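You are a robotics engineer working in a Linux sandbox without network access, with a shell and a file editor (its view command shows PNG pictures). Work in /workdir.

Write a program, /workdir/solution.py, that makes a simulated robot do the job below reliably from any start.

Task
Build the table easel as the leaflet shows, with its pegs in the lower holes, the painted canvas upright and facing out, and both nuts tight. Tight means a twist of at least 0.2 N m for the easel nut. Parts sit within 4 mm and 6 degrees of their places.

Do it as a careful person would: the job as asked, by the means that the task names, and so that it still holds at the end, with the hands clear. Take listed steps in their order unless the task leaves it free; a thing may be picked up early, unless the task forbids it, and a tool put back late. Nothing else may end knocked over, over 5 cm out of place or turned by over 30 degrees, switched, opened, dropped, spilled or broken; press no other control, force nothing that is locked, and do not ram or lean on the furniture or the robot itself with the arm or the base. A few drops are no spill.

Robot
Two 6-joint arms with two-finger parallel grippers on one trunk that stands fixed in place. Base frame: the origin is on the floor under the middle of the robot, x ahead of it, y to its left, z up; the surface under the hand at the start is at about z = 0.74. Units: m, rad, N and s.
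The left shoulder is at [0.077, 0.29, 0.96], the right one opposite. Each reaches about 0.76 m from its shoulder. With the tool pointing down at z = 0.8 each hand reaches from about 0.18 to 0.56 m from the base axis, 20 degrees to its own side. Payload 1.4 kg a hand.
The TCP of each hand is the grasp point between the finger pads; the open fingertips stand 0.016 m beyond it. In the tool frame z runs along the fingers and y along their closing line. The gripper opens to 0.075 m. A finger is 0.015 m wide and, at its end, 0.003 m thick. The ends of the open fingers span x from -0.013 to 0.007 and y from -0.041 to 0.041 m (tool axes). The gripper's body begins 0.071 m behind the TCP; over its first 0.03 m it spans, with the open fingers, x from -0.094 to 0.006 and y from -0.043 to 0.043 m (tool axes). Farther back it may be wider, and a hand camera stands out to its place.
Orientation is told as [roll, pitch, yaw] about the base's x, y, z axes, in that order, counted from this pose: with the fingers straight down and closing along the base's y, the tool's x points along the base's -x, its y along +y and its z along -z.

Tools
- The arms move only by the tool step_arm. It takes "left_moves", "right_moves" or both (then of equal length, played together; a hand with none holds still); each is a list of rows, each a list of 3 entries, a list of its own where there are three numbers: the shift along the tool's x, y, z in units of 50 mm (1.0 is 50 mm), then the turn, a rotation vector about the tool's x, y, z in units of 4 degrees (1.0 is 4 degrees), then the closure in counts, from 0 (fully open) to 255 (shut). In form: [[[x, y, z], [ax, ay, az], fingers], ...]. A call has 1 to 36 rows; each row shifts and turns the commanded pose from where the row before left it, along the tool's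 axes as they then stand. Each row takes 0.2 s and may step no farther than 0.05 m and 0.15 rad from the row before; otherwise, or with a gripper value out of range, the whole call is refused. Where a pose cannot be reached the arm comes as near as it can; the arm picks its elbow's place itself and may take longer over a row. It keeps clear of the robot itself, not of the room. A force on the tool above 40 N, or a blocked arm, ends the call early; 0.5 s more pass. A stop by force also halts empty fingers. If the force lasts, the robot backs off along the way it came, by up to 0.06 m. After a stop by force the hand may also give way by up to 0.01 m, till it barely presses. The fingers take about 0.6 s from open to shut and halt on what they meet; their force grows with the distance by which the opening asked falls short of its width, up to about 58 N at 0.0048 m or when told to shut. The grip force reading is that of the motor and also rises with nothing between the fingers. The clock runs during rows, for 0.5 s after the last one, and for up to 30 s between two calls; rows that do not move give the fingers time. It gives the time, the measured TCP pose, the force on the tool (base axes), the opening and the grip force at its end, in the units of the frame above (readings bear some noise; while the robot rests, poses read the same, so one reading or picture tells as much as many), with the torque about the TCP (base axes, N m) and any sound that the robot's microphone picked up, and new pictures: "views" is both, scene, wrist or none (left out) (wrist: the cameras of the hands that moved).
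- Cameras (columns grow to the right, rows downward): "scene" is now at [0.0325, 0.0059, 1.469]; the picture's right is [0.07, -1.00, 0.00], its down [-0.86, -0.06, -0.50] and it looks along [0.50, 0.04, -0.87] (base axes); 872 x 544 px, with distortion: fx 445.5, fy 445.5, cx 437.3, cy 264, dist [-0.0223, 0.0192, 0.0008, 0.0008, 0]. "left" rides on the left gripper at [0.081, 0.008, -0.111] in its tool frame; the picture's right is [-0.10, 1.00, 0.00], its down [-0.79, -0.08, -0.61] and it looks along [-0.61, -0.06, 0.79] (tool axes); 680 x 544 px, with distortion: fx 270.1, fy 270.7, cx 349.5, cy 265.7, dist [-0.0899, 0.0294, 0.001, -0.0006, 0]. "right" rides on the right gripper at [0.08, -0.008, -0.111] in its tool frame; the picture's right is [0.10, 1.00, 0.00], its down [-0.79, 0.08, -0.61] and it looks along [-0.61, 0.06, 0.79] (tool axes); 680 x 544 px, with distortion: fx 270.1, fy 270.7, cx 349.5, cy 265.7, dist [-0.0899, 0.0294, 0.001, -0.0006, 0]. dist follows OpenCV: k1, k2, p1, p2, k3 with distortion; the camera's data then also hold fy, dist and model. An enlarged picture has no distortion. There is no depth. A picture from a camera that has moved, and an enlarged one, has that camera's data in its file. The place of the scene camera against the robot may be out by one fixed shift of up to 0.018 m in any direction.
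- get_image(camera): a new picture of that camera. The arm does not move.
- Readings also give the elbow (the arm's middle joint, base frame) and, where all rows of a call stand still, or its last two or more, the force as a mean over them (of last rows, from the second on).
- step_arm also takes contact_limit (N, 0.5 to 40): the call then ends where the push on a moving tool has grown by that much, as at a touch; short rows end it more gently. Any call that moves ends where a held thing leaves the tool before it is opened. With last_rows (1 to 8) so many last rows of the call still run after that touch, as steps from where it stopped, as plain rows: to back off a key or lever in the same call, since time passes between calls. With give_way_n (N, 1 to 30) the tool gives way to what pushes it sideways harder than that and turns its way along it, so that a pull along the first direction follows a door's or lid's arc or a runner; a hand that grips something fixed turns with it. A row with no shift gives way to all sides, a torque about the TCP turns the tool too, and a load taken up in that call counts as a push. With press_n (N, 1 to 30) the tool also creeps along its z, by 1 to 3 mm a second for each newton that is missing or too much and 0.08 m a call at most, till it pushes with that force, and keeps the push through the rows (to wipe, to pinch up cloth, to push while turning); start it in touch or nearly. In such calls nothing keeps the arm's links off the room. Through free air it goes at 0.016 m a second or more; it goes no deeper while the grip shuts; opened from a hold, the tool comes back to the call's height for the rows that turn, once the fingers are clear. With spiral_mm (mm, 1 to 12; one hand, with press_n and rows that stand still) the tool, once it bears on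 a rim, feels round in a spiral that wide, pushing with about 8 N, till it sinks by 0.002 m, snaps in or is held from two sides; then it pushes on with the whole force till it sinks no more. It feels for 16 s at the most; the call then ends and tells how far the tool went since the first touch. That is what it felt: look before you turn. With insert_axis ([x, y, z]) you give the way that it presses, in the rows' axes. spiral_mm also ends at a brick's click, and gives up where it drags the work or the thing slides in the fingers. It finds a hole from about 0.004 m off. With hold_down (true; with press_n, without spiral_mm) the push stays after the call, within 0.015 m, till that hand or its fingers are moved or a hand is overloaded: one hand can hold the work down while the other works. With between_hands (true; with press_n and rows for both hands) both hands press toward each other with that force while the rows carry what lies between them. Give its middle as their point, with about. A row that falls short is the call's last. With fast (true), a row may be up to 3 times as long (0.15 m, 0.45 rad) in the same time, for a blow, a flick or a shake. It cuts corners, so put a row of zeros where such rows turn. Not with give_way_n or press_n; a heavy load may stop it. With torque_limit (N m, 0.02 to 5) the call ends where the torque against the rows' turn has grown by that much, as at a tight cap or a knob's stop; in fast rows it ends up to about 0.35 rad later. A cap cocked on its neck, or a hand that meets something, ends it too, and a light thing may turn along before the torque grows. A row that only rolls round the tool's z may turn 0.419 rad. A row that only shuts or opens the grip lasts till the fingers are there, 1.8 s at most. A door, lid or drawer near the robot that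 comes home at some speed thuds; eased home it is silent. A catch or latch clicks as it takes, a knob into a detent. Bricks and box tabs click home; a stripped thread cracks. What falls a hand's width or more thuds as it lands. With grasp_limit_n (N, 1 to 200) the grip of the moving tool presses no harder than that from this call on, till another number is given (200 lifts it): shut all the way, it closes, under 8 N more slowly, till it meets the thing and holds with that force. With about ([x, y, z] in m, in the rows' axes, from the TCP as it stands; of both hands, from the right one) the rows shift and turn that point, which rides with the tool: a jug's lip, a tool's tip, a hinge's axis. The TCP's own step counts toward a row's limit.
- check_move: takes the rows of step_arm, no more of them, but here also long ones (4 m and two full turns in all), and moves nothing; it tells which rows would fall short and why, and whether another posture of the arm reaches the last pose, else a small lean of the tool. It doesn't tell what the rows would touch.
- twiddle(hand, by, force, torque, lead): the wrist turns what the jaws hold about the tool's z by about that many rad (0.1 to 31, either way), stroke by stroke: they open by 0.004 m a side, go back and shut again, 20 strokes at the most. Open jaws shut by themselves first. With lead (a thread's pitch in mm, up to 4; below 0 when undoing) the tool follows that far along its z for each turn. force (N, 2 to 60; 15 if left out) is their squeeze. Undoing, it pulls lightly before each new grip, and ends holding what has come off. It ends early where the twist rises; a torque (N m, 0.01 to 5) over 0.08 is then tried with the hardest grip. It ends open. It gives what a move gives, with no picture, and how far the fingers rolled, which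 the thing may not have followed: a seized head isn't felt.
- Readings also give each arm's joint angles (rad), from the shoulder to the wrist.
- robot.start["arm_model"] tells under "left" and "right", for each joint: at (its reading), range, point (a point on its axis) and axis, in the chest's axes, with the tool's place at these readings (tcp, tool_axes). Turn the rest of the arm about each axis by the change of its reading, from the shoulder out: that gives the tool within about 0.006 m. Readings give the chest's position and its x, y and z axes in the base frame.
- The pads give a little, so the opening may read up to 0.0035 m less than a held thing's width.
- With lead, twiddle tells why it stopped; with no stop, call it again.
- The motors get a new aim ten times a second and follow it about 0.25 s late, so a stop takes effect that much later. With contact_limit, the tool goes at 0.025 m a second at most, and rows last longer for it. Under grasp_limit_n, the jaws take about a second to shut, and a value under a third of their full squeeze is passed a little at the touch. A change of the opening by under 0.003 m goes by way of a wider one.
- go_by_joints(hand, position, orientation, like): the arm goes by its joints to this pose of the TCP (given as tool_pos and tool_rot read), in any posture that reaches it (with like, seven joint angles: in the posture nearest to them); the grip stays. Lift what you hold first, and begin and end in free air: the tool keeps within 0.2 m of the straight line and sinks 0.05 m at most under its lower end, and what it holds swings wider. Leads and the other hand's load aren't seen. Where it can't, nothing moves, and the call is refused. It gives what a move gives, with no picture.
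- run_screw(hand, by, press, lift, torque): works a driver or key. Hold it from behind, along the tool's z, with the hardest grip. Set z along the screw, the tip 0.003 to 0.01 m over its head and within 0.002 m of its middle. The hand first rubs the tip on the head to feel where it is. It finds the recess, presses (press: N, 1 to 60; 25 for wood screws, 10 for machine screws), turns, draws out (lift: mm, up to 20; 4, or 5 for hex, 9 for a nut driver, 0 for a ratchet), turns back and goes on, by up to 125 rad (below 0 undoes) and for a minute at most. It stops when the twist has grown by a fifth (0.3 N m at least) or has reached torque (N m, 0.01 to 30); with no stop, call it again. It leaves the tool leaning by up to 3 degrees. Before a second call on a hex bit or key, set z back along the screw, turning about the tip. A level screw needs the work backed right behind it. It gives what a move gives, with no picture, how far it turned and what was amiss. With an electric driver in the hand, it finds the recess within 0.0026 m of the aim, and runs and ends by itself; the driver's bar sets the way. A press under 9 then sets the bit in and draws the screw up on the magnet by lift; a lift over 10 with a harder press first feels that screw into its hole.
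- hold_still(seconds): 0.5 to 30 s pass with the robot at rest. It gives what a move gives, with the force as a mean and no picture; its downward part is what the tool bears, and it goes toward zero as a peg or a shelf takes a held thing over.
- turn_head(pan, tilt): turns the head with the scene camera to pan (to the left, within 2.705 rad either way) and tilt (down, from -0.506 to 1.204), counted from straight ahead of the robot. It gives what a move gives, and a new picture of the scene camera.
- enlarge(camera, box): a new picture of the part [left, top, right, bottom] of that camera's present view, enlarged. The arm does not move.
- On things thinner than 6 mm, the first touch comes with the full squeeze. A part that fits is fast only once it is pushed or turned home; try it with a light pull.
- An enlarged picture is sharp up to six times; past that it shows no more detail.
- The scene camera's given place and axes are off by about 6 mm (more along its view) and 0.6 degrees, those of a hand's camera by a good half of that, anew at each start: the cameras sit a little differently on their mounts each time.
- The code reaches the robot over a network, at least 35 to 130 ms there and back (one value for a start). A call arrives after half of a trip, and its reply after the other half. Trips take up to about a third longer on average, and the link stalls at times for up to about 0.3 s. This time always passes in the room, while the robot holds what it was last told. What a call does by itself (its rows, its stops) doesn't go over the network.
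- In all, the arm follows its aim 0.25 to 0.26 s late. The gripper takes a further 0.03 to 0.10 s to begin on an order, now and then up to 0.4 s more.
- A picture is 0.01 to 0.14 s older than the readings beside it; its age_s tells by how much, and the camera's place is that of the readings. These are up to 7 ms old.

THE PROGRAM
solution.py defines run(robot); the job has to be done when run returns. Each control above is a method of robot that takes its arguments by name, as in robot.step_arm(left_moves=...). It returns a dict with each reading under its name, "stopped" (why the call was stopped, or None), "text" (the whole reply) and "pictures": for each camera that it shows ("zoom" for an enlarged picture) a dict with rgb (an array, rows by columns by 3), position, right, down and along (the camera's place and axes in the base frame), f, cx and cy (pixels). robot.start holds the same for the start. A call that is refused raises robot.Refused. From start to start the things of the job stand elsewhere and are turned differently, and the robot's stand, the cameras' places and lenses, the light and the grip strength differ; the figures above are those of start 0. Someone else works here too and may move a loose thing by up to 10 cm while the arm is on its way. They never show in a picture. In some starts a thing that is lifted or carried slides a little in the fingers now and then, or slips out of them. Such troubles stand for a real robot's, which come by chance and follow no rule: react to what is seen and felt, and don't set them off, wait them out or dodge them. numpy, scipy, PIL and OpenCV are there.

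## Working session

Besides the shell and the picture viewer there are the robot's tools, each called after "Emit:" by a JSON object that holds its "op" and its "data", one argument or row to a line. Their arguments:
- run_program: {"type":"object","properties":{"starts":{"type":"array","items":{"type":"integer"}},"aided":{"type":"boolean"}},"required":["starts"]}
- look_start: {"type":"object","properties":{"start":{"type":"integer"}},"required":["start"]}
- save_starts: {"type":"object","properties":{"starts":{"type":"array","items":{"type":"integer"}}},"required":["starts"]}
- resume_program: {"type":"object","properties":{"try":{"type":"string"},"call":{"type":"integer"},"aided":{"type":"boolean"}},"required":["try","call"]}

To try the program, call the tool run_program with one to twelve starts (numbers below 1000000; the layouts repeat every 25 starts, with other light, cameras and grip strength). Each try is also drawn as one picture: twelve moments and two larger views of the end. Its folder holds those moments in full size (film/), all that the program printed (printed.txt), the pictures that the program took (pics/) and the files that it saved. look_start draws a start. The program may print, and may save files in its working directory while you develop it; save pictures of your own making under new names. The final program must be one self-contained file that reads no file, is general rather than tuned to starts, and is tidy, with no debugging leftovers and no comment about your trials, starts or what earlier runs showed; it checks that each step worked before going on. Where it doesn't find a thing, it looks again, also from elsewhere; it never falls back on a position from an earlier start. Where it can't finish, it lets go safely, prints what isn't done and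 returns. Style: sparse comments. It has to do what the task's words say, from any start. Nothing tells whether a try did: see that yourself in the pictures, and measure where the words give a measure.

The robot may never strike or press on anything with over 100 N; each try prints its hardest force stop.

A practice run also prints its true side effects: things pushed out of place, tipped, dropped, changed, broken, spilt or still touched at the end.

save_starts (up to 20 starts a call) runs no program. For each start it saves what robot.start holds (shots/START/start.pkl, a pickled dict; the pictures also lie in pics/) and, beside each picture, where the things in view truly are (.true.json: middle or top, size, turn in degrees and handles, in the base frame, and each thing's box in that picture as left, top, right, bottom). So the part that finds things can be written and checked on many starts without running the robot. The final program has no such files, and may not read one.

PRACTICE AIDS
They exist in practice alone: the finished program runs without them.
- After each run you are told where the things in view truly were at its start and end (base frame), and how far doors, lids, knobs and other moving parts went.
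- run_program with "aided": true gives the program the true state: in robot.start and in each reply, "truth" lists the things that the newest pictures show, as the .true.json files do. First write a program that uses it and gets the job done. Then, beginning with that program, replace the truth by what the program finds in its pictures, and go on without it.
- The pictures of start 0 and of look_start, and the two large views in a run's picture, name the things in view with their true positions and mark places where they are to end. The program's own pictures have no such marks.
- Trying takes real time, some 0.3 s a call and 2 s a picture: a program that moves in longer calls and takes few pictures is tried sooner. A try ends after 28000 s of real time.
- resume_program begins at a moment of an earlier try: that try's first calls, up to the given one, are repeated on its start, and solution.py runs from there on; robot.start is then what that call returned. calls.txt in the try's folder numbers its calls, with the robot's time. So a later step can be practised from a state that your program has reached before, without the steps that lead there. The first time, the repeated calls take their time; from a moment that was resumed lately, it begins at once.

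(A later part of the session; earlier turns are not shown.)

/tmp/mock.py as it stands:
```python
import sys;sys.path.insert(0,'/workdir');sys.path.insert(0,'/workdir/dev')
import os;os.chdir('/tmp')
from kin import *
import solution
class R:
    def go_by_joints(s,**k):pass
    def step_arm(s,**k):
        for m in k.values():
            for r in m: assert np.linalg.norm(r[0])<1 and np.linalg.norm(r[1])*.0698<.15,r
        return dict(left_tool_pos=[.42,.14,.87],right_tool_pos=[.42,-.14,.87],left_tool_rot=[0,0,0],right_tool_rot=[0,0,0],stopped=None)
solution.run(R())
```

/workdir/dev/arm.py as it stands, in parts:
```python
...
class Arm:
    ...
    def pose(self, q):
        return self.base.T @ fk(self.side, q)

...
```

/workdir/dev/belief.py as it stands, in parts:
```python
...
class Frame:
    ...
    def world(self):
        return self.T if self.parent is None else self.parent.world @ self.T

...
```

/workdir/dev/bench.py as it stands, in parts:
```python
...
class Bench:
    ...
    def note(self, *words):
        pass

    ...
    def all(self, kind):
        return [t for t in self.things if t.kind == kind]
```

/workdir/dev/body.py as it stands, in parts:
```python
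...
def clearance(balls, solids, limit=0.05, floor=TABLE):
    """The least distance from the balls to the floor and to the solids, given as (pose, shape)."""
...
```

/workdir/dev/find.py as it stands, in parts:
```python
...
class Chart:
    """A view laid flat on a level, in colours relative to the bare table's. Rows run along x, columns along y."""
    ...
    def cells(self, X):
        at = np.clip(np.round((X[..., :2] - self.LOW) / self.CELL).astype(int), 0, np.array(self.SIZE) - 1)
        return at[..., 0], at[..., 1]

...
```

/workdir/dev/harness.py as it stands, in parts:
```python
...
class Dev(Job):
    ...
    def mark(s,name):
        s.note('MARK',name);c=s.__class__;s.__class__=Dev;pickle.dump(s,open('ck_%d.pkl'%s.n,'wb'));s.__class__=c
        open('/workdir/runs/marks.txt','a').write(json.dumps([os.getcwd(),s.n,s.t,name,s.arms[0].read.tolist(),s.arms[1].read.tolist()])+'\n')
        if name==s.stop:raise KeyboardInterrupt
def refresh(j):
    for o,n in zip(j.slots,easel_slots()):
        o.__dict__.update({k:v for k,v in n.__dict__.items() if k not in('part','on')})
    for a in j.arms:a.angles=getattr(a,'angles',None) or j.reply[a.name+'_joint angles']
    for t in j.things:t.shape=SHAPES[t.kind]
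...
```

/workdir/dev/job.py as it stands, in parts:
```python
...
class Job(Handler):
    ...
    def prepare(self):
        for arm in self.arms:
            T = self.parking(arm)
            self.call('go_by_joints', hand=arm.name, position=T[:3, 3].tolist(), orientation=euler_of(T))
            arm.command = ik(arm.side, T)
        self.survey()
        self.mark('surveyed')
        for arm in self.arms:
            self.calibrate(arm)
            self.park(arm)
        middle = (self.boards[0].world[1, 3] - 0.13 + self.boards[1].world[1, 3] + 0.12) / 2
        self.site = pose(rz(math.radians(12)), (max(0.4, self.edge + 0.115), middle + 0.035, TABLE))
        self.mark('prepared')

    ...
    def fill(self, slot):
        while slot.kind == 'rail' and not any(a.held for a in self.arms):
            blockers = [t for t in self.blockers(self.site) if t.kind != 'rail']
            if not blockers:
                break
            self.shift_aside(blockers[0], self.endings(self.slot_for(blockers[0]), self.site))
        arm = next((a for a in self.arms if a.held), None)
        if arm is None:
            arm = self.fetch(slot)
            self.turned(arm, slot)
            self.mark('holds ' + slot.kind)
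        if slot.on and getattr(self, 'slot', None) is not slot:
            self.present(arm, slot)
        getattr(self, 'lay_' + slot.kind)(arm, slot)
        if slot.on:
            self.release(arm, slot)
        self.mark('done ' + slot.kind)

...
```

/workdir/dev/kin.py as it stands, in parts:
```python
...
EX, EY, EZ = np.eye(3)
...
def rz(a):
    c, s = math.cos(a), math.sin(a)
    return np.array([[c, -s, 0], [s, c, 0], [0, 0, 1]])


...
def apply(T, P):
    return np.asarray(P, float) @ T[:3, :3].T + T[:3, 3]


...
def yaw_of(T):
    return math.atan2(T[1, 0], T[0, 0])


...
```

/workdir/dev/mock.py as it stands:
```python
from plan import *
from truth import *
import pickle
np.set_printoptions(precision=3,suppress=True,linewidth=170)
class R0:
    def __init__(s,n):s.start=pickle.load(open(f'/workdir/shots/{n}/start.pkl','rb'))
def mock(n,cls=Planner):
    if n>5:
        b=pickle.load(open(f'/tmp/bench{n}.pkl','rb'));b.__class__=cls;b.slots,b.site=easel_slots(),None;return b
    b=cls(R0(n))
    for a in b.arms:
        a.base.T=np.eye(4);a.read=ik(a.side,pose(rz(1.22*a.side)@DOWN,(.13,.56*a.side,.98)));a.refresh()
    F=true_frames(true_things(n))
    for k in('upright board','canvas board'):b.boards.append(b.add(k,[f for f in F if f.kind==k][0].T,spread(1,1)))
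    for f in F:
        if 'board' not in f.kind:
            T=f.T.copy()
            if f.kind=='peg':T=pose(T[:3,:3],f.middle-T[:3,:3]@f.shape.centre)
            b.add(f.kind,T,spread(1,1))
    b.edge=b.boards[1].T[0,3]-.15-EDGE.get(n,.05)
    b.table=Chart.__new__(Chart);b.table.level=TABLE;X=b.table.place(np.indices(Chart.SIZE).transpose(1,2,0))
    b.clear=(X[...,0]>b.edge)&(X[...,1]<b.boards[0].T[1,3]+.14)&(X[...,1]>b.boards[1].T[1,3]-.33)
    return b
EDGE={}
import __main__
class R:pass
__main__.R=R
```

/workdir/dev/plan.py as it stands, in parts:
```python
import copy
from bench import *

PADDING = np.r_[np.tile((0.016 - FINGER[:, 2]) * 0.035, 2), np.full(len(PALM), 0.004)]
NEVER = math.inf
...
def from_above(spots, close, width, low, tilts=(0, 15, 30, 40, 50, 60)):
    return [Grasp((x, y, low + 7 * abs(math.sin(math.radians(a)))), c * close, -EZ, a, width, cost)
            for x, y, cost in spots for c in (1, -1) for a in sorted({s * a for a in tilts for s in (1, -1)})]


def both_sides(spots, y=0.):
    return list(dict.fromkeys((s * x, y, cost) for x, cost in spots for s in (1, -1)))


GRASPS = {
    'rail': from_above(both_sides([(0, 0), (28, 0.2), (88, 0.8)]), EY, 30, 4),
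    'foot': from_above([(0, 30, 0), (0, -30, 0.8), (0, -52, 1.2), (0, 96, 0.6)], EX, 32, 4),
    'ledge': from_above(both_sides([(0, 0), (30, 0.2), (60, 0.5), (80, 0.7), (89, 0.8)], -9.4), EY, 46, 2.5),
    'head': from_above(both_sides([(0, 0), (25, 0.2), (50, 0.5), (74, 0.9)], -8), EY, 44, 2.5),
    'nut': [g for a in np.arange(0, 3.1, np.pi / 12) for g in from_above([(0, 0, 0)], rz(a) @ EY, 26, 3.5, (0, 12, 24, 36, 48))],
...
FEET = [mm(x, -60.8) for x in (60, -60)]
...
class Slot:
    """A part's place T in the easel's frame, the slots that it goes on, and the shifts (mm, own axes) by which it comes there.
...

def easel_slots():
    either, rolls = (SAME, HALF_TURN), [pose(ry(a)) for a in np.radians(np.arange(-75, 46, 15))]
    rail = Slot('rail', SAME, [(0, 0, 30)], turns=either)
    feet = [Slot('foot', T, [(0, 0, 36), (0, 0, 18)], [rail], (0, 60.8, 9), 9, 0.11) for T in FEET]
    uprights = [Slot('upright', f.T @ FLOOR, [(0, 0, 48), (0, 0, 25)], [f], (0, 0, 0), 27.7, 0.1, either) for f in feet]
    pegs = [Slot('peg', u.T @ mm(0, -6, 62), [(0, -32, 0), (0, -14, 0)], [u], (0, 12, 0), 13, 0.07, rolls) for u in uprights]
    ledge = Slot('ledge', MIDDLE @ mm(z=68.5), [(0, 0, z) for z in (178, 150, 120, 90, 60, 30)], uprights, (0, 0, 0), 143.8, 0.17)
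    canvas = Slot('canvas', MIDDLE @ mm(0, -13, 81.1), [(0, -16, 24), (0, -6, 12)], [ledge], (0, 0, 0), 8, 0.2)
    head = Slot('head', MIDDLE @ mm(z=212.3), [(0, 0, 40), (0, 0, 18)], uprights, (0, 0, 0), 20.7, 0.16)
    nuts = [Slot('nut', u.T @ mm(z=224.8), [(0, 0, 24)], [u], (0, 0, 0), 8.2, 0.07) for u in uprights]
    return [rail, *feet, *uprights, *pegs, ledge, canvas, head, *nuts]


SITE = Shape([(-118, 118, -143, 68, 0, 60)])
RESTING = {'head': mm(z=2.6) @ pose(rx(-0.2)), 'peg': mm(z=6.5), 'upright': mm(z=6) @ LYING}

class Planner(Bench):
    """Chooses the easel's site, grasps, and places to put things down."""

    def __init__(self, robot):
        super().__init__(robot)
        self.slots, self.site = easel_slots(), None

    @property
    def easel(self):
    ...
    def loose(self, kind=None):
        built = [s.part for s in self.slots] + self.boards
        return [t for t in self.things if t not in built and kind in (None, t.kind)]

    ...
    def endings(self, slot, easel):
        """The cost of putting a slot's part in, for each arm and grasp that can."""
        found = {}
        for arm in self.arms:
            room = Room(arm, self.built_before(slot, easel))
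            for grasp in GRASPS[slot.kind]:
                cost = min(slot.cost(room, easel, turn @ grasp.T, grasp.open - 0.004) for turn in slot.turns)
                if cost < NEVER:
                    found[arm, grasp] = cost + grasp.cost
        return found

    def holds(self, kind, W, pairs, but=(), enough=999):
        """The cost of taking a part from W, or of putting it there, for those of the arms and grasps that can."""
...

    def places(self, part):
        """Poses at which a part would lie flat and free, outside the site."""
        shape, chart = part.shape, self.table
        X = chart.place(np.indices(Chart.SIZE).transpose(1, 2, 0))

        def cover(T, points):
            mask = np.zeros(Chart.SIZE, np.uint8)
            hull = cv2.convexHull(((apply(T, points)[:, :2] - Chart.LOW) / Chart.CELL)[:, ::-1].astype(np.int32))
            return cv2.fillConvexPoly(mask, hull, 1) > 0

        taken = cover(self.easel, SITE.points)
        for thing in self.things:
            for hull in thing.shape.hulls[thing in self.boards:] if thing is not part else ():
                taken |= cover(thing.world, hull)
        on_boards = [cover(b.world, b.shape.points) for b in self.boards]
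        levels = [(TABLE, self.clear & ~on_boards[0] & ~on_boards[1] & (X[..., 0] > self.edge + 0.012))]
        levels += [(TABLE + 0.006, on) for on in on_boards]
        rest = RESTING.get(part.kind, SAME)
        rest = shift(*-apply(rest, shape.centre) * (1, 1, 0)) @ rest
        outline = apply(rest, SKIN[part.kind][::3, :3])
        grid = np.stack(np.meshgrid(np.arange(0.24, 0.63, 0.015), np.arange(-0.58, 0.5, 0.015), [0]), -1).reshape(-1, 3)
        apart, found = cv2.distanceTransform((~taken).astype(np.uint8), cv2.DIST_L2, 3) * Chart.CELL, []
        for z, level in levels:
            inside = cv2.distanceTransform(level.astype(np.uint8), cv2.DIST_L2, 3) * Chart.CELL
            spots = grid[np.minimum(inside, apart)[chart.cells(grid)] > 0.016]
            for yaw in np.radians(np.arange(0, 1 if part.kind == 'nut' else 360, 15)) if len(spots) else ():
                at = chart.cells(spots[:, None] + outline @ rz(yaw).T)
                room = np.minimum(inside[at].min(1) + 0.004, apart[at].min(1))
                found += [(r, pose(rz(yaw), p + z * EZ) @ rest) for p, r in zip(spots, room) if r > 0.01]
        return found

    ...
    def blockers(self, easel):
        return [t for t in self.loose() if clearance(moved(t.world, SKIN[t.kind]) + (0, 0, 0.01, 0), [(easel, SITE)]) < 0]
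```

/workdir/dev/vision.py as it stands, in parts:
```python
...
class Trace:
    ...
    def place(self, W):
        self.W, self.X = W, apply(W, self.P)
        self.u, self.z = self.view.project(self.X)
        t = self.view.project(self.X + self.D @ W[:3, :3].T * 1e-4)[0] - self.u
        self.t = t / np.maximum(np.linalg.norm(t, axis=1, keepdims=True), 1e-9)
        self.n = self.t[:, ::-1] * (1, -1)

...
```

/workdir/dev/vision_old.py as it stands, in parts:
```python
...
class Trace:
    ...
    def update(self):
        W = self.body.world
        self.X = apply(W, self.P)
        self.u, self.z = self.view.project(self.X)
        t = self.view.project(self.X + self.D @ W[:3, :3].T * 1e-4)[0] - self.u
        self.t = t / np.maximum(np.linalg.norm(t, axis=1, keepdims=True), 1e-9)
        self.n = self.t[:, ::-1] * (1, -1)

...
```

```bash
cd /workdir/dev; cat vision.py find.py
```

```text
from geom import *


def camera_pose(picture):
    u, _, v = np.linalg.svd(np.array([picture['right'], picture['down'], picture['along']]).T)
    return pose(u @ v, picture['position'])


OPPONENT = np.array([[1 / 3, 1 / 3, 1 / 3], [2.2, -2.2, 0], [0.6, 0.6, -1.2]], np.float32)


class View:
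    """A picture without distortion, taken from a frame."""

    def __init__(self, picture, frame):
        rgb = np.ascontiguousarray(picture['rgb'])
        self.frame, self.f = frame, float(picture['f'])
        self.c = np.array([picture['cx'], picture['cy']], float)
        self.size = np.array(rgb.shape[1::-1])
        if picture.get('dist') is not None:
            K = np.array([[self.f, 0, self.c[0]], [0, picture.get('fy', self.f), self.c[1]], [0, 0, 1]])
            new = K.copy()
            new[1, 1] = self.f
            maps = cv2.initUndistortRectifyMap(K, np.array(picture['dist'], float), None, new, tuple(self.size), cv2.CV_32FC1)
            rgb = cv2.remap(rgb, *maps, cv2.INTER_CUBIC, borderMode=cv2.BORDER_REPLICATE)
        self.rgb = rgb
        self.light = rgb.astype(np.float32) + 14

    @property
    def T(self):
        return self.frame.world

    @property
    def eye(self):
        return self.T[:3, 3]

    def project(self, X):
        x = apply(inv(self.T), X)
        return x[..., :2] / np.maximum(x[..., 2:], 1e-4) * self.f + self.c, x[..., 2]

    def ray(self, u):
        u = (np.asarray(u, float) - self.c) / self.f
        return np.concatenate([u, np.ones(u.shape[:-1] + (1,))], -1) @ self.T[:3, :3].T

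    def on_level(self, u, z):
        d = self.ray(u)
        return self.eye + d * ((z - self.eye[2]) / d[..., 2:])

    def inside(self, u, margin=0):
        return ((u > margin) & (u < self.size - 1 - margin)).all(-1)


class Outlook(View):
    """The view that a lens would have of a point from a frame, without the picture."""

    def __init__(self, lens, frame, at, zoom):
        x = apply(inv(frame.world), at)
        self.frame, self.f, self.size = frame, lens['f'] * zoom, lens['size']
        u = np.clip(x[:2] / max(x[2], 1e-3) * lens['f'] + self.size / 2, self.size / zoom / 2, self.size - self.size / zoom / 2)
        self.c = self.size / 2 - (u - self.size / 2) * zoom


def stitch(tiles):
    """One picture from enlarged parts of the same view."""
    f = np.mean([t['f'] for t in tiles])
    boxes = np.array([[(np.array(k) - (t['cx'], t['cy'])) * f / t['f'] for k in ((0, 0), t['rgb'].shape[1::-1])] for t in tiles])
    low = boxes[:, 0].min(0)
    size = tuple(int(k) - 1 for k in boxes[:, 1].max(0) - low)
    total = np.zeros(size[::-1] + (4,), np.float32)
    for t, box in zip(tiles, boxes):
        h, w = t['rgb'].shape[:2]
        fade = np.outer(*[np.clip(np.minimum(np.arange(n), np.arange(n)[::-1]) / 20, 1e-3, 1) for n in (h, w)])
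        layer = (np.dstack([t['rgb'], np.ones((h, w))]) * fade[..., None]).astype(np.float32)
        total += cv2.warpAffine(layer, np.c_[np.eye(2) * f / t['f'], box[0] - low], size)
    rgb = (total[..., :3] / np.maximum(total[..., 3:], 1e-6)).round().astype(np.uint8)
    return dict(tiles[0], rgb=rgb, f=f, cx=-low[0], cy=-low[1])


def rarity(normals):
    """Weights, 1 on average, that favour the edges whose direction few others share."""
    w = (((normals @ normals.T) ** 8).mean(1) + 0.04) ** -0.7
    return (w / w.mean()).astype(np.float32)


class Trace:
    """The edge points that a view shows of some solids, given as (pose, shape), in the frame W that they move with."""

    def __init__(self, view, W, solids, others=(), spacing=7.):
        self.view = view
        screens = [(inv(T), shape, 0.) for T, shape in solids] + [(inv(T), shape, shape.halo) for T, shape in others]
        found = []
        for k, (T, shape) in enumerate(solids):
            P, D, label = shape.edges(apply(inv(T), view.eye))
            X = apply(T, P)
            u, z = view.project(X)
            step = np.minimum(np.r_[0, np.linalg.norm(np.diff(u, axis=0), axis=1)], spacing)
            step[1:][label[1:] != label[:-1]] = spacing / 2
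            rounded = (label >= 1000) | np.r_[False, (np.diff(D, axis=0) != 0).any(1)]
            cell = np.floor(np.cumsum(step * np.where(rounded, 1.8, 1)) / spacing)
            keep = (z > 0.02) & view.inside(u, 4) & np.r_[True, cell[1:] != cell[:-1]]
            found.append(np.c_[X, D @ T[:3, :3].T, label + 2000 * k][keep])
        found = np.vstack(found)
        for back, shape, halo in screens:
            if len(found):
                found = found[~shape.hides(apply(back, found[:, :3]), apply(back, view.eye), halo)]
        self.P, self.D, self.label = apply(inv(W), found[:, :3]), found[:, 3:6] @ W[:3, :3], found[:, 6]
        self.place(W)

    def __len__(self):
        return len(self.P)

    def place(self, W):
        self.W, self.X = W, apply(W, self.P)
        self.u, self.z = self.view.project(self.X)
        t = self.view.project(self.X + self.D @ W[:3, :3].T * 1e-4)[0] - self.u
        self.t = t / np.maximum(np.linalg.norm(t, axis=1, keepdims=True), 1e-9)
        self.n = self.t[:, ::-1] * (1, -1)

    def profiles(self, reach):
        """Edge strength at whole pixels from -reach to reach across each edge point."""
        k = np.arange(-reach - 3, reach + 4, dtype=np.float32)
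        base = self.u[:, None] + self.n[:, None] * k[:, None]
        total = 0
        for along in (-2., 0., 2.):
            at = (base + along * self.t[:, None]).astype(np.float32)
            total = total + cv2.remap(self.view.light, at, None, cv2.INTER_LINEAR, borderMode=cv2.BORDER_REPLICATE)
        slope = (total[:, 4:-2] - total[:, 2:-4]) * 0.3 + (total[:, 5:-1] - total[:, 1:-5]) * 0.2
        slope = (slope / total.mean(1, keepdims=True)) @ OPPONENT.T
        same = (self.label[1:] == self.label[:-1]) & (np.abs((self.t[1:] * self.t[:-1]).sum(1)) > 0.97)
        same &= np.linalg.norm(np.diff(self.u, axis=0), axis=1) < 16
        mean, count = slope.copy(), np.ones(len(slope), np.float32)
        share = same.astype(np.float32) * 0.5
        mean[1:] += slope[:-1] * share[:, None, None]
        mean[:-1] += slope[1:] * share[:, None, None]
        count[1:] += share
        count[:-1] += share
        return np.linalg.norm(mean, axis=2) / count[:, None]

    def seek(self, reach):
        """The strongest three edges near each point: their offsets and their weights."""
        S = self.profiles(reach + 1)
        a, b, c = S[:, :-2], S[:, 1:-1], S[:, 2:]
        peak = np.where((b >= a) & (b > c), b, 0)
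        order = np.argsort(-peak, axis=1)[:, :3]
        where = np.arange(-reach, reach + 1) + 0.5 * (a - c) / np.minimum(a - 2 * b + c, -1e-6)
        strength = np.take_along_axis(peak, order, 1)
        self.found = np.take_along_axis(where, order, 1) + (self.n * self.u).sum(1)[:, None]
        self.weight = strength ** 2 / (strength ** 2 + 0.045 ** 2) * (0.35 + 0.65 * strength / (strength[:, :1] + 1e-6))
        self.weight[strength < 0.012] = 0
        self.normal = self.n

    def misses(self, sigma):
        """Offset to the matched edge and the match's weight, for each point."""
        r = self.found - (self.normal * self.u).sum(1)[:, None]
        w = self.weight / (1 + (r / sigma) ** 2) ** 2
        best = np.argmax(w, 1)[:, None]
        return np.take_along_axis(r, best, 1)[:, 0], np.take_along_axis(w, best, 1)[:, 0]

    def rates(self, n):
        """Pixels that each point moves along n for a nudge of the frame."""
        g = np.c_[n * self.view.f, -(n * (self.u - self.view.c)).sum(1)] / self.z[:, None]
        g = g @ self.view.T[:3, :3].T @ self.W[:3, :3]
        return np.c_[g, np.cross(self.P, g)]


class Fit:
    """Moves a frame, expected at prior with covariance cov, till the edges of its solids lie on edges in the view."""

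    def __init__(self, view, prior, cov, solids, others=(), reaches=(10, 6, 4, 3), start=None):
        info, W = np.linalg.inv(cov), prior if start is None else start
        self.prior, self.cov, self.seen = prior, cov, np.zeros((6, 6))
        self.count = self.total = self.quality = 0
        for reach in reaches:
            t = self.trace = Trace(view, W, [(W @ T, shape) for T, shape in solids], others)
            if len(t) < 6:
                break
            t.seek(reach)
            for sigma in (reach * 0.6, reach * 0.45, reach * 0.4):
                r, w = t.misses(sigma)
                J = t.rates(t.normal)
                w = w / (sigma * 0.7) ** 2 / max(1., len(t) / 60.) ** 0.5
                self.seen = J.T @ (J * w[:, None])
                W = W @ nudge(np.linalg.solve(self.seen + info, J.T @ (w * r) - info @ offset(prior, W)))
                t.place(W)
        else:
            self.count, self.total = len(t), np.minimum(t.misses(1.8)[1] * 2.2, 1) @ rarity(t.n)
            self.quality = self.total / self.count
        self.W = W
        self.cost = offset(prior, W) @ info @ offset(prior, W)
        self.merit = self.total * (0.5 + self.quality) - 0.5 * self.cost


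def edge_maps(tones, blur, turns=8):
    """Saturated edge strength for each direction of the normal, widened by blur."""
    gx = cv2.Sobel(tones, cv2.CV_32F, 1, 0, scale=0.125)
    gy = cv2.Sobel(tones, cv2.CV_32F, 0, 1, scale=0.125)
    xx, xy, yy = (gx * gx).sum(2), (gx * gy).sum(2), (gy * gy).sum(2)
    maps = []
    for a in np.arange(turns) * np.pi / turns:
        c, s = np.float32(math.cos(a)), np.float32(math.sin(a))
        along = c * c * xx + 2 * c * s * xy + s * s * yy
        e = np.maximum(along - 2.5 * (xx + yy - along), 0)
        e = e / (e + 0.05 ** 2)
        maps.append(cv2.GaussianBlur(cv2.dilate(e, np.ones((blur, blur), np.uint8)), (0, 0), blur / 3))
    return np.array(maps)


def slide(trace, reach, turns, keep):
    """The likeliest places in the picture for a trace's points, after a shift and a turn."""
    view = trace.view
    pick = np.unique(np.linspace(0, len(trace) - 1, 260).astype(int))
    u, n = trace.u[pick], trace.n[pick]
    k = 1 if reach < 16 else 2 if reach < 45 else 3 if reach < 90 else 4
    R = int(reach / k) + 1
    low = np.maximum(u.min(0) - reach - 40, 0).astype(int)
    w, h = (np.minimum(u.max(0) + reach + 40, view.size).astype(int) - low) // k
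    small = cv2.resize(view.light[low[1]:low[1] + h * k, low[0]:low[0] + w * k], (w, h), interpolation=cv2.INTER_AREA)
    maps = edge_maps(cv2.transform(np.log(small), OPPONENT), 3)
    maps = np.pad([m - 0.7 * cv2.blur(m, (21, 21)) for m in maps], ((0, 0), (R, R), (R, R)))
    middle, share, found = u.mean(0), rarity(n), []
    for turn in turns:
        bins = np.round((np.arctan2(n[:, 1], n[:, 0]) + turn) / np.pi * 8).astype(int) % 8
        at = np.round(((u - middle) @ rz(turn)[:2, :2].T + middle - low + 0.5) / k - 0.5).astype(int)
        score = np.zeros((2 * R + 1, 2 * R + 1), np.float32)
        for (x, y), j, weight in zip(at, bins, share):
            if 0 <= x < w and 0 <= y < h:
                score += weight * maps[j, y:y + 2 * R + 1, x:x + 2 * R + 1]
        found += [(score[y, x], np.array([x - R, y - R]) * k, turn) for y, x in peaks(score, 5, keep)]
    best = []
    for _, d, turn in sorted(found, key=lambda c: -c[0]):
        if len(best) < keep and all(np.linalg.norm(d - o[0]) > 4 * k or abs(turn - o[1]) > 0.12 for o in best):
            best.append((d, turn))
    return [(trace.u - middle) @ rz(turn)[:2, :2].T + middle + d for d, turn in best]


def peaks(score, width, keep):
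    at = np.argwhere(score == cv2.dilate(score, np.ones((width, width), np.uint8)))
    return at[np.argsort(-score[tuple(at.T)])[:keep]]


def carry(trace, target, prior, cov):
    """The pose that brings a trace's points near the target pixels."""
    info, W = np.linalg.inv(cov), prior
    for _ in range(4):
        trace.place(W)
        J = np.vstack([trace.rates(np.tile(n, (len(trace), 1))) for n in np.eye(2)])
        w = 4 / len(trace)
        W = W @ nudge(np.linalg.solve(w * J.T @ J + info, w * J.T @ (target - trace.u).T.ravel() - info @ offset(prior, W)))
    return W


def search(view, prior, cov, solids, others=(), keep=3):
    """Like Fit, but from as far off as cov allows: tries the likeliest shifts and turns and keeps the best."""
    trace = Trace(view, prior, [(prior @ T, shape) for T, shape in solids], others, 8.)
    if len(trace) < 6:
        return Fit(view, prior, cov, solids, others, (3,))
    Jx, Jy = [trace.rates(np.tile(n, (len(trace), 1))) for n in np.eye(2)]
    doubt = math.sqrt(max(((J @ cov) * J).sum(1).mean() for J in (Jx, Jy)))
    if doubt < 2.2:
        return Fit(view, prior, cov, solids, others, (6, 4, 3))
    arm = trace.u - trace.u.mean(0)
    spin = (arm[:, :1] * Jy - arm[:, 1:] * Jx).sum(0) / (arm ** 2).sum()
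    turn, step = min(0.45, 2.2 * math.sqrt(spin @ cov @ spin)), max(0.03, 4 / np.abs(arm).max())
    turns = np.arange(-int(turn / step + 0.5), int(turn / step + 0.5) + 1) * step
    starts = [carry(trace, target, prior, cov) for target in slide(trace, min(160, 3 * doubt), turns, keep)]
    return max((Fit(view, prior, cov, solids, others, (10, 7, 4, 3), W) for W in starts + [prior]), key=lambda f: f.merit)
from vision import *
from parts import *

SAME = np.eye(4)
LYING = pose(rz(np.pi / 2) @ rx(np.pi / 2))
BARS = {
    'rail': [mm()],
    'foot': [pose(rz(a)) @ mm(0, -23.5) for a in (-np.pi / 2, np.pi / 2)],
    'ledge': [pose(rz(a)) @ mm(0, 9.4, 3) for a in (0, np.pi)],
    'head': [pose(rz(a)) @ mm(0, 8, 6) @ pose(rx(-0.12)) for a in (0, np.pi)],
    'upright': [pose(rz(a)) @ LYING @ mm(0, 12, -106) for a in (0, np.pi)],
}


def ramp(x, low, high):
    return np.clip((x - low) / (high - low), 0, 1)


class Chart:
    """A view laid flat on a level, in colours relative to the bare table's. Rows run along x, columns along y."""
    CELL, LOW, SIZE = 0.002, np.array([0.12, -0.76]), (420, 760)

    def __init__(self, view, level, screens, boards):
        self.view, self.level = view, level
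        grid = np.stack(np.meshgrid(*map(np.arange, self.SIZE), indexing='ij'), -1)
        X = self.place(grid)
        u, z = view.project(X)
        light = np.log(cv2.remap(cv2.GaussianBlur(view.light, (0, 0), 1), u.astype(np.float32), None, cv2.INTER_LINEAR,
                                 borderMode=cv2.BORDER_REPLICATE))
        coarse = X[1::3, 1::3].reshape(-1, 3)
        hidden = np.zeros(len(coarse), bool)
        for T, shape in screens:
            hidden |= shape.hides(apply(inv(T), coarse), apply(inv(T), view.eye), shape.halo + 0.002)
        hidden = hidden.reshape(X[1::3, 1::3].shape[:2]).astype(np.uint8)
        self.shown = view.inside(u, 2) & (z > 0.02) & (cv2.resize(hidden, self.SIZE[::-1], interpolation=cv2.INTER_NEAREST) == 0)
        tones = np.dstack([light[..., 1], light[..., 0] - light[..., 1], light[..., 1] - light[..., 2]])
        bare = self.shown & (X[..., 0] > 0.36) & (X[..., 0] < 0.8) & (np.abs(X[..., 1]) < 0.55) & (tones[..., 2] > 0.1)
        for T, shape in boards:
            bare &= (np.abs(apply(inv(T), X)[..., :2]) > shape.high[:2] + 0.01).any(-1)
        sample = tones[bare] if bare.sum() > 50 else tones.reshape(-1, 3)
        table = np.median(sample[sample[:, 0] >= np.median(sample[:, 0])], 0)
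        table = np.median(sample[np.abs(sample[:, 1] - table[1]) < 0.04], 0)
        self.light, self.red, self.yellow = (tones - table).transpose(2, 0, 1)
        self.bare = self.shown & (np.abs(self.red) < 0.055) & (np.abs(self.yellow) < 0.11) & (self.light > -0.45)
        warm = ramp(self.red, 0.03, 0.07) * ramp(self.red, 0.4, 0.3) * ramp(self.yellow, -0.2, -0.1)
        pale = ramp(self.light + 1.6 * self.yellow, -0.38, -0.18)
        self.wood, self.board = warm * pale, warm * (1 - pale)

    def place(self, cells):
        xy = self.LOW + np.asarray(cells) * self.CELL
        return np.concatenate([xy, np.full(xy.shape[:-1] + (1,), self.level)], -1)

    def cells(self, X):
        at = np.clip(np.round((X[..., :2] - self.LOW) / self.CELL).astype(int), 0, np.array(self.SIZE) - 1)
        return at[..., 0], at[..., 1]

    def oblongs(self, vote, length, width, yaws, keep, wanted=None):
        """Poses on the table, x along the length, of the oblongs that gather most votes beyond their surroundings'."""
        vote = cv2.resize((vote * self.shown).astype(np.float32), None, fx=0.5, fy=0.5, interpolation=cv2.INTER_AREA)
        n = int(math.hypot(length, width) / self.CELL / 4) + 5
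        d = np.stack(np.meshgrid(*[np.arange(-n, n + 1) * 2 * self.CELL] * 2, indexing='ij'), -1)
        scores = []
        for yaw in yaws:
            beyond = (np.abs(d @ rz(yaw)[:2, :2]) - (length / 2, width / 2)).max(-1)
            core, rim = ramp(beyond, 0.002, -0.002), (beyond > 0.008) & (beyond < 0.02)
            scores.append(cv2.filter2D(vote, -1, (core / core.sum() - 0.4 * rim / rim.sum()).astype(np.float32),
                                       borderType=cv2.BORDER_CONSTANT))
        scores = np.array(scores)
        best = scores.max(0) if wanted is None else scores.max(0) * wanted[::2, ::2]
        return [(best[i, j], pose(rz(yaws[scores[:, i, j].argmax()]), self.place((2 * i + 0.5, 2 * j + 0.5)) * (1, 1, 0) + TABLE * EZ))
                for i, j in peaks(best, 9, keep)]

    def share(self, layer, T, shape):
        """The mean of a layer over the shown part of a solid's middle."""
        P = apply(T, shape.centre + (shape.P[::5] - shape.centre) * 0.8)
        at = self.cells(self.view.on_level(self.view.project(P)[0], self.level))
        return (layer[at] * self.shown[at]).sum() / max(1, self.shown[at].sum())


def find_bars(chart, kinds, others, wanted):
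    """Fits of the wooden bars that the chart shows, as (kind, fit), best first."""
    found = []
    for score, T in chart.oblongs(chart.wood, 0.18, 0.032, np.arange(0, np.pi, np.pi / 45), 4 + 2 * len(kinds), wanted):
        if score < 0.22:
            break
        hidden = 1 - chart.shown[chart.cells(apply(T, np.outer(np.linspace(-0.11, 0.11, 23), EX)))].mean()
        cov = spread((9 + 50 * hidden, 6, 5), (7, 3, 3))
        for kind in dict.fromkeys(kinds):
            for lie in BARS[kind]:
                M = adjoint(inv(lie))
                fit = search(chart.view, T @ lie, M @ cov @ M.T, [(SAME, SHAPES[kind])], others, 2)
                if fit.quality > 0.7 and fit.count > 50 and chart.share(chart.bare, fit.W, SHAPES[kind]) < 0.15:
                    found.append((kind, fit))
    return sorted(found, key=lambda c: -c[1].count ** 0.5 * (c[1].quality - 0.62) + 0.02 * c[1].cost)


def find_brass(chart, kinds, others, wanted):
    """Fits of the nuts and pegs that the chart shows, as (kind, fit), best first."""
    brass = cv2.GaussianBlur((ramp(chart.yellow, 0.22, 0.36) * (chart.red > -0.12) * chart.shown).astype(np.float32), (0, 0), 4.5)
    found = []
    for cell in peaks(brass * wanted, 13, 8):
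        if brass[tuple(cell)] < 0.15:
            break
        at = chart.view.on_level(chart.view.project(chart.place(cell))[0], TABLE + 0.011)
        lies = {'nut': [SAME] + [pose(rz(a) @ rx(0.55)) for a in np.arange(0, 6, 1.05)],
                'peg': [pose(rz(a)) for a in np.arange(0, 6.2, 0.52)]}
        for kind in dict.fromkeys(kinds):
            shape = SHAPES[kind]
            for lie in lies[kind]:
                fit = search(chart.view, shift(*at) @ lie @ shift(*-shape.centre), spread(3.5, (9, 9, 1) if kind == 'nut' else (4, 1, 10)),
                             [(SAME, shape)], others, 2)
                if fit.quality > 0.75 and fit.count > 20 and chart.share(chart.bare, fit.W, shape) < 0.25:
                    found.append((kind, fit))
    return sorted(found, key=lambda c: -c[1].count ** 0.5 * (c[1].quality - 0.62) + 0.02 * c[1].cost)


def overlap(a, b):
    """The share of solid a that lies within solid b's outline, seen from above."""
    P = apply(inv(b[0]) @ a[0], a[1].centre + (a[1].P[::4] - a[1].centre) * 0.8)
    return b[1].hides(P - inv(b[0])[:3, 2] * 0.05, P.mean(0) + inv(b[0])[:3, 2] * 5, 0.002).mean()


def find_parts(chart, kinds, others, wanted=None):
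    """One fit for as many of the kinds as the chart shows."""
    wanted = np.ones(Chart.SIZE) if wanted is None else wanted
    left, chosen = list(kinds), []
    for finder, group in ((find_bars, BARS), (find_brass, ('nut', 'peg'))):
        group = [k for k in kinds if k in group]
        for kind, fit in finder(chart, group, others, wanted) if group else ():
            solid = fit.W, SHAPES[kind]
            if kind in left and all(max(overlap(solid, s), overlap(s, solid)) < 0.3 for s in [(f.W, SHAPES[k]) for k, f in chosen]):
                left.remove(kind)
                chosen.append((kind, fit))
    return chosen
```

```bash
cd /workdir/dev; python - <<'E'
import re
s=open('plan.py').read()
s=s.replace("""    'ledge': from_above(both_sides([(0, 0), (30, 0.2), (60, 0.5), (80, 0.7), (89, 0.8)], -9.4), EY, 46, 2.5),""",
"""    'ledge': from_above(both_sides([(0, 0), (30, 0.2), (55, 0.4), (68, 0.5), (79, 0.6), (89, 0.8)], -9.4), EY, 46, 2.5, (0, 15, 30, 40, 46, 53, 60)),""")
s=s.replace("""def easel_slots():""",'''class Thread(Slot):
    """A nut's place, which the tool has to be able to turn around."""

    def arc(self, room, W, T, opening):
        """The angles about the axis of W, from high to low, between which the tool can turn at T in that frame."""
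        step = math.radians(10)
        fine = [all(room.cost(W @ mm(z=z) @ pose(rz(k * step)) @ T, opening, least=0.002) < NEVER for z in (12, 0)) for k in range(36)]
        run, best = 0, (0, 0)
        for k, ok in enumerate(fine + fine):
            run = (run + 1) * ok
            best = max(best, (min(run, 21), k))
        return best[1] * step, (best[1] - max(0, best[0] - 1)) * step

    def cost(self, room, easel, T, opening):
        high, low = self.arc(room, easel @ self.T, T, opening)
        return 4 / (high - low) if high - low > 0.8 else NEVER


def easel_slots():''')
s=s.replace("nuts = [Slot('nut', u.T @ mm(z=224.8), [(0, 0, 24)], [u], (0, 0, 0), 8.2, 0.07) for u in uprights]",
"nuts = [Thread('nut', u.T @ mm(z=224.8), [(0, 0, 26)], [u], (0, 0, 0), 8.2, 0.07) for u in uprights]")
s=s.replace("""            for grasp in GRASPS[slot.kind]:
                cost = min(slot.cost(room, easel, turn @ grasp.T, grasp.open - 0.004) for turn in slot.turns)
                if cost < NEVER:
                    found[arm, grasp] = cost + grasp.cost
""","""            costs = {}
            for grasp in GRASPS[slot.kind]:
                key = round(grasp.T[2, 0], 3) if slot.kind == 'nut' else grasp
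                if key not in costs:
                    costs[key] = min(slot.cost(room, easel, turn @ grasp.T, grasp.open - 0.004) for turn in slot.turns)
                if costs[key] < NEVER:
                    found[arm, grasp] = costs[key] + grasp.cost
""")
old=s[s.index("    def places(self, part):"):s.index("        rest = RESTING.get(part.kind, SAME)")]
new='''    def levels(self):
        """The heights of the table and of the boards, each with the distance of the chart's cells from its rim."""
        on_boards = [cover(b.world, b.shape.points) for b in self.boards]
        X = self.table.place(np.indices(Chart.SIZE).transpose(1, 2, 0))
        table = self.clear & ~on_boards[0] & ~on_boards[1] & (X[..., 0] > self.edge + 0.012)
        return [(TABLE, depth(table))] + [(TABLE + 0.006, depth(on)) for on in on_boards]

    def choose_site(self):
        """A place on the bare table where one arm has the easel's back and the other its front within easy reach."""
        inside, best = self.levels()[0][1], (NEVER, None)
        soles = np.vstack([apply(T, SKIN['foot'][::4, :3]) for T in FEET] + [SKIN['rail'][::4, :3] * 0.9])
        for side, turn, x, y in itertools.product((1, -1), range(10, 36, 5), np.arange(0.41, 0.56, 0.01), np.arange(-0.04, 0.18, 0.01)):
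            site = pose(rz(math.radians(90 - side * (90 - turn))), (x, side * y, TABLE))
            room = inside[self.table.cells(apply(site, soles))].min()
            cost = ((x - 0.435) / 0.04) ** 2 + ((y - 0.11) / 0.06) ** 2 + ((turn - 18 - 70 * y) / 12) ** 2 + 1.5 * (side < 0)
            cost += 0.04 / (min(room, 0.035) + 1e-4) + 100 * (room < 0.012)
            if cost < best[0]:
                best = min(best, (cost + 0.5 * len(self.blockers(site)), site), key=lambda b: b[0])
        return best[1]

    def places(self, part):
        """Poses at which a part would lie flat and free, outside the site."""
        shape, chart = part.shape, self.table
        taken = cover(self.easel, SITE.points)
        for thing in self.things:
            for hull in thing.shape.hulls[thing in self.boards:] if thing is not part else ():
                taken |= cover(thing.world, hull)
'''
s=s.replace(old,new)
s=s.replace("""        apart, found = cv2.distanceTransform((~taken).astype(np.uint8), cv2.DIST_L2, 3) * Chart.CELL, []
        for z, level in levels:
            inside = cv2.distanceTransform(level.astype(np.uint8), cv2.DIST_L2, 3) * Chart.CELL
""","""        apart, found = depth(~taken), []
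        for z, inside in self.levels():
""")
s=s.replace("""class Planner(Bench):""",'''def cover(T, points):
    """The chart's cells under the outline of some points."""
    hull = cv2.convexHull(((apply(T, points)[:, :2] - Chart.LOW) / Chart.CELL)[:, ::-1].astype(np.int32))
    return cv2.fillConvexPoly(np.zeros(Chart.SIZE, np.uint8), hull, 1) > 0


def depth(mask):
    return cv2.distanceTransform(mask.astype(np.uint8), cv2.DIST_L2, 3) * Chart.CELL


class Planner(Bench):''')
s=s.replace("import copy\n","import copy\nimport itertools\n")
s=s.replace("return [t for t in self.loose() if clearance(","return [t for t in self.loose() if t.kind != 'rail' and clearance(")
open('plan.py','w').write(s)
s=open('job.py').read()
s=s.replace("""        middle = (self.boards[0].world[1, 3] - 0.13 + self.boards[1].world[1, 3] + 0.12) / 2
        self.site = pose(rz(math.radians(12)), (max(0.4, self.edge + 0.115), middle + 0.035, TABLE))
""","""        self.site = self.choose_site()
        self.note('site', self.site[:3, 3], yaw_of(self.site))
""")
s=s.replace("blockers = [t for t in self.blockers(self.site) if t.kind != 'rail']","blockers = self.blockers(self.site)")
open('job.py','w').write(s)
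E
cat > /tmp/s2.py <<'E'
import sys;sys.path.insert(0,'/workdir/dev')
from mock import *
import time
for n in eval(sys.argv[1]):
    b=mock(n);t=time.time();E=b.site=b.choose_site();s='%d (%.2f %.2f %.0f) %.1fs %s'%(n,*E[:2,3],math.degrees(yaw_of(E)),time.time()-t,[t.kind for t in b.blockers(E)])
    for slot in b.slots:
        e=b.endings(slot,E);s+='\n   %s %d/%d %.1f'%(slot.kind[:3],sum(a.side>0 for a,g in e),sum(a.side<0 for a,g in e),min(e.values(),default=99))
        s+=' direct '+','.join(str(len(b.holds(p.kind,p.world,e,[p]))) for p in b.loose(slot.kind))
    print(s.replace('\n  ',' |').replace(' direct ',' d'),'%.0fs'%(time.time()-t),flush=True)
E
export OMP_NUM_THREADS=1 OPENBLAS_NUM_THREADS=1; (python /tmp/s2.py "range(6)" > /tmp/a.txt &  python /tmp/s2.py "range(6,12)" > /tmp/b.txt; wait); cat /tmp/a.txt /tmp/b.txt
```

```text
0 (0.43 0.11 25) 0.2s ['foot'] | rai 68/34 0.1 d19 | foo 11/0 0.2 d0,8 | foo 15/29 0.1 d25,33 | upr 24/0 0.2 d9,8 | upr 18/72 0.2 d6,5 | peg 0/13 0.2 d3,3 | peg 3/18 0.1 d7,7 | led 23/9 1.1 d0 | can 22/4 0.4 d17 | hea 53/17 0.3 d29 | nut 96/0 1.8 d0,21 | nut 120/48 1.1 d2,34 4s
1 (0.43 0.08 25) 0.2s ['head'] | rai 68/36 0.1 d13 | foo 10/0 0.3 d0,0 | foo 13/30 0.1 d14,0 | upr 24/0 0.2 d9,9 | upr 18/70 0.2 d6,6 | peg 0/13 0.1 d0,0 | peg 2/18 0.1 d2,2 | led 22/9 1.1 d2 | can 20/6 0.4 d26 | hea 54/19 0.4 d4 | nut 96/24 1.8 d11,0 | nut 120/72 1.2 d36,0 4s
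2 (0.43 0.06 20) 0.2s ['foot', 'nut'] | rai 66/40 0.1 d46 | foo 8/4 0.3 d4,0 | foo 13/29 0.1 d6,3 | upr 24/12 0.2 d9,9 | upr 18/72 0.2 d7,6 | peg 0/12 0.2 d2,2 | peg 3/17 0.2 d6,6 | led 20/9 1.2 d0 | can 18/7 0.4 d29 | hea 49/20 0.4 d0 | nut 72/24 2.0 d49,0 | nut 120/72 1.2 d101,0 4s
3 (0.43 0.11 25) 0.2s ['foot'] | rai 68/34 0.1 d0 | foo 11/0 0.2 d0,0 | foo 15/29 0.1 d11,6 | upr 24/0 0.2 d8,8 | upr 18/72 0.2 d5,5 | peg 0/11 0.2 d1,1 | peg 3/18 0.1 d7,7 | led 23/9 1.1 d0 | can 22/4 0.4 d22 | hea 53/17 0.3 d31 | nut 96/0 1.8 d0,0 | nut 120/48 1.1 d0,19 3s
4 (0.43 0.08 25) 0.2s ['nut'] | rai 68/36 0.1 d11 | foo 10/0 0.3 d0,0 | foo 12/30 0.1 d12,10 | upr 24/0 0.2 d9,9 | upr 18/70 0.2 d7,6 | peg 0/13 0.1 d0,0 | peg 2/18 0.1 d0,0 | led 22/9 1.1 d2 | can 20/6 0.4 d29 | hea 54/19 0.4 d27 | nut 96/24 1.8 d6,59 | nut 120/72 1.2 d9,95 4s
5 (0.41 0.06 20) 0.2s ['foot', 'nut'] | rai 64/38 0.1 d39 | foo 10/10 0.2 d3,3 | foo 13/27 0.1 d10,7 | upr 24/52 0.2 d9,9 | upr 18/72 0.2 d7,6 | peg 0/9 0.2 d0,0 | peg 2/17 0.2 d0,0 | led 12/9 1.1 d0 | can 18/8 0.4 d37 | hea 53/21 0.3 d14 | nut 96/24 1.8 d58,5 | nut 120/72 1.2 d99,20 4s
6 (0.46 -0.11 155) 0.2s ['ledge', 'nut'] | rai 30/62 0.1 d29 | foo 29/13 0.1 d0,0 | foo 0/8 0.3 d0,0 | upr 72/18 0.2 d26,26 | upr 0/24 0.2 d0,0 | peg 15/2 0.1 d0,0 | peg 13/0 0.2 d0,0 | led 9/23 1.2 d1 | can 4/21 0.4 d45 | hea 15/45 0.4 d0 | nut 48/120 1.2 d0,14 | nut 0/72 2.1 d0,14 3s
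7 (0.43 0.04 20) 0.2s ['foot', 'foot'] | rai 66/42 0.1 d0 | foo 8/14 0.3 d6,2 | foo 11/31 0.1 d12,2 | upr 24/10 0.2 d8,8 | upr 18/72 0.2 d5,5 | peg 0/13 0.2 d3,3 | peg 1/17 0.2 d6,6 | led 15/9 1.1 d0 | can 15/9 0.5 d23 | hea 51/21 0.4 d0 | nut 72/24 2.0 d0,0 | nut 96/72 1.3 d0,0 4s
8 (0.43 0.04 20) 0.2s ['ledge', 'foot'] | rai 66/42 0.1 d0 | foo 8/15 0.3 d0,8 | foo 11/32 0.1 d1,16 | upr 24/10 0.2 d8,8 | upr 18/72 0.2 d5,5 | peg 0/13 0.2 d2,2 | peg 1/17 0.2 d5,5 | led 15/9 1.1 d0 | can 15/9 0.5 d30 | hea 51/21 0.4 d15 | nut 72/24 2.0 d0,0 | nut 96/72 1.3 d0,0 4s
9 (0.46 -0.09 160) 0.2s ['nut'] | rai 32/56 0.1 d39 | foo 28/13 0.1 d0 | foo 0/8 0.3 d0 | upr 72/20 0.2 d26,26 | upr 0/24 0.2 d0,0 | peg 15/2 0.2 d0,0 | peg 13/0 0.2 d0,0 | led 9/22 1.2 d0 | can 4/19 0.5 d38 | hea 16/40 0.4 d0 | nut 48/96 1.2 d0,0 | nut 0/72 2.1 d0,0 3s
10 (0.49 0.07 25) 0.2s ['foot', 'ledge', 'nut'] | rai 56/32 0.2 d | foo 6/0 0.8 d0,0 | foo 11/30 0.1 d28,0 | upr 24/0 0.2 d8,2 | upr 22/48 0.2 d7,2 | peg 0/13 0.2 d3,3 | peg 1/18 0.1 d7,7 | led 23/9 1.2 d0 | can 15/4 0.7 d0 | hea 42/16 0.4 d6 | nut 48/0 2.5 d0,0 | nut 96/48 1.7 d0,0 3s
11 (0.51 0.11 25) 0.2s ['foot', 'nut'] | rai 48/24 0.2 d0 | foo 6/0 0.8 d0,0 | foo 12/16 0.2 d8,0 | upr 24/0 0.2 d8,8 | upr 22/12 0.2 d7,7 | peg 0/10 0.4 d2,2 | peg 1/18 0.1 d7,7 | led 22/9 1.3 d0 | can 15/4 0.6 d0 | hea 33/11 0.4 d0 | nut 48/0 2.4 d0 | nut 96/24 1.7 d0 2s
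```

```bash
cd /workdir/dev; python - <<'E'
s=open('plan.py').read()
s=s.replace("def easel_slots():\n","def easel_slots(side=1):\n    \"\"\"The steps of the leaflet; of two like parts, the one on that side of the easel comes first.\"\"\"\n")
s=s.replace("[rail], (0, 60.8, 9), 9, 0.11) for T in FEET]","[rail], (0, 60.8, 9), 9, 0.11) for T in FEET[::side]]")
open('plan.py','w').write(s)
s=open('job.py').read()
s=s.replace("""        self.note('site',""","""        self.slots = easel_slots(1 if self.site[0, 0] > 0 else -1)
        self.note('site',""")
open('job.py','w').write(s)
s=open('harness.py').read()
s=s.replace("zip(j.slots,easel_slots())","zip(j.slots,easel_slots(1 if j.site is None or j.site[0,0]>0 else -1))")
s=s.replace("        o.__dict__.update({k:v","        o.__class__=n.__class__;o.__dict__.update({k:v")
s=s.replace("s.note('MARK',name);","s.note('MARK',name,time.strftime('%H:%M:%S'),'cpu %.0f'%time.process_time());")
open('harness.py','w').write(s)
E
cat ../solution.py
```

```text
import sys;sys.path.insert(0,'/workdir/dev')
from harness import *
def run(robot):
    start(robot,stop='done head')
```

Emit:
{"op": "run_program", "data": {
  "starts": [5,4]
}}

```text
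start 5: the program ran to its end; ended at 372 s after 231 calls; force stops 0; side effects: easel foot1 is still touched; picture: runs/028_start5/film.png
truly, at the start (base frame, m): easel cross rail middle [0.496, 0.03, 0.749], turned 90.0 degrees; easel foot middle [0.317, 0.004, 0.766], turned 164.0 degrees; easel upright middle [0.328, 0.307, 0.76], turned -2.0 degrees; ledge peg middle [0.317, -0.274, 0.752], turned -90.0 degrees; easel foot middle [0.375, -0.195, 0.772], turned 70.0 degrees; easel upright middle [0.378, 0.306, 0.76], turned -2.0 degrees; ledge peg middle [0.317, -0.329, 0.752], turned -90.0 degrees; easel ledge middle [0.576, 0.379, 0.76], turned -170.0 degrees; painted canvas middle [0.548, -0.245, 0.81], turned -90.0 degrees; easel head rail middle [0.576, 0.123, 0.751], turned 87.0 degrees; easel nut middle [0.435, 0.047, 0.747], turned 119.0 degrees; easel nut middle [0.274, -0.394, 0.747], turned -92.0 degrees; canvas board middle [0.43, -0.245, 0.758], turned -90.0 degrees; upright board middle [0.453, 0.303, 0.747], turned -92.0 degrees
truly, at the end (base frame, m): easel cross rail middle [0.412, 0.053, 0.749], turned -160.0 degrees; easel foot middle [0.483, 0.037, 0.773], turned 20.0 degrees; easel upright middle [0.328, 0.307, 0.76], turned -2.0 degrees; ledge peg middle [0.317, -0.274, 0.752], turned -90.0 degrees; easel foot middle [0.375, -0.195, 0.772], turned 70.0 degrees; easel upright middle [0.378, 0.306, 0.76], turned -2.0 degrees; ledge peg middle [0.317, -0.329, 0.752], turned -90.0 degrees; easel ledge middle [0.576, 0.379, 0.76], turned -170.0 degrees; painted canvas middle [0.548, -0.245, 0.81], turned -90.0 degrees; easel head rail middle [0.576, 0.123, 0.751], turned 87.0 degrees; easel nut middle [0.445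, 0.116, 0.748], turned 125.0 degrees; easel nut middle [0.274, -0.394, 0.747], turned -92.0 degrees; upright board middle [0.453, 0.303, 0.747], turned -92.0 degrees; table easel leaflet middle [0.79, 0.025, 0.873], turned -92.0 degrees; canvas board middle [0.43, -0.245, 0.758], turned -90.0 degrees
, in lay_foot
    self.enter(arm)
    ~~~~~~~~~~^^^^^
  File "/workdir/dev/job.py", line 218, in enter
    raise Trouble('the %s does not go in' % self.slot.kind)
arm.Trouble: the foot does not go in

end 231 372 s sim, 762 s real

start 4: the program ran to its end; ended at 771 s after 444 calls; force stops 0; side effects: easel ledge is still touched; easel ledge does not stay where it was left; picture: runs/028_start4/film.png
truly, at the start (base frame, m): easel cross rail middle [0.543, 0.031, 0.749], turned 57.0 degrees; easel foot middle [0.388, -0.153, 0.772], turned -95.0 degrees; easel upright middle [0.276, 0.332, 0.76], turned -1.0 degrees; ledge peg middle [0.313, -0.272, 0.752], turned -95.0 degrees; easel foot middle [0.383, -0.218, 0.772], turned -95.0 degrees; easel upright middle [0.326, 0.332, 0.76], turned -1.0 degrees; ledge peg middle [0.309, -0.326, 0.752], turned -95.0 degrees; easel ledge middle [0.445, 0.38, 0.764], turned 95.0 degrees; painted canvas middle [0.546, -0.261, 0.81], turned -95.0 degrees; easel head rail middle [0.582, 0.353, 0.751], turned -61.0 degrees; easel nut middle [0.489, -0.314, 0.753], turned -49.0 degrees; easel nut middle [0.429, -0.039, 0.747], turned -89.0 degrees; canvas board middle [0.428, -0.251, 0.758], turned -95.0 degrees; upright board middle [0.401, 0.331, 0.747], turned -91.0 degrees
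truly, at the end (base frame, m): easel cross rail middle [0.464, 0.095, 0.749], turned 23.0 degrees; easel foot middle [0.533, 0.083, 0.768], turned 24.0 degrees; easel upright middle [0.408, 0.029, 0.878], turned 23.0 degrees; ledge peg middle [0.533, 0.06, 0.826], turned 26.0 degrees; easel foot middle [0.421, 0.036, 0.767], turned 22.0 degrees; easel upright middle [0.519, 0.075, 0.878], turned 24.0 degrees; ledge peg middle [0.423, 0.013, 0.826], turned 28.0 degrees; easel ledge middle [0.457, 0.049, 0.923], turned 26.0 degrees; painted canvas middle [0.546, -0.261, 0.81], turned -95.0 degrees; easel head rail middle [0.582, 0.353, 0.751], turned -61.0 degrees; easel nut middle [0.489, -0.314, 0.753], turned -49.0 degrees; easel nut middle [0.282, -0.003, 0.747], turned -85.0 degrees; table easel leaflet middle [0.803, 0.041, 0.873], turned -95.0 degrees; canvas board middle [0.428, -0.251, 0.758], turned -95.0 degrees; upright board middle [0.401, 0.331, 0.747], turned -91.0 degrees
e
    self.home(arm, 2.5)
    ~~~~~~~~~^^^^^^^^^^
  File "/workdir/dev/job.py", line 227, in home
    raise Trouble('the %s does not go home' % self.slot.kind)
arm.Trouble: the ledge does not go home

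end 444 771 s sim, 1479 s real
```

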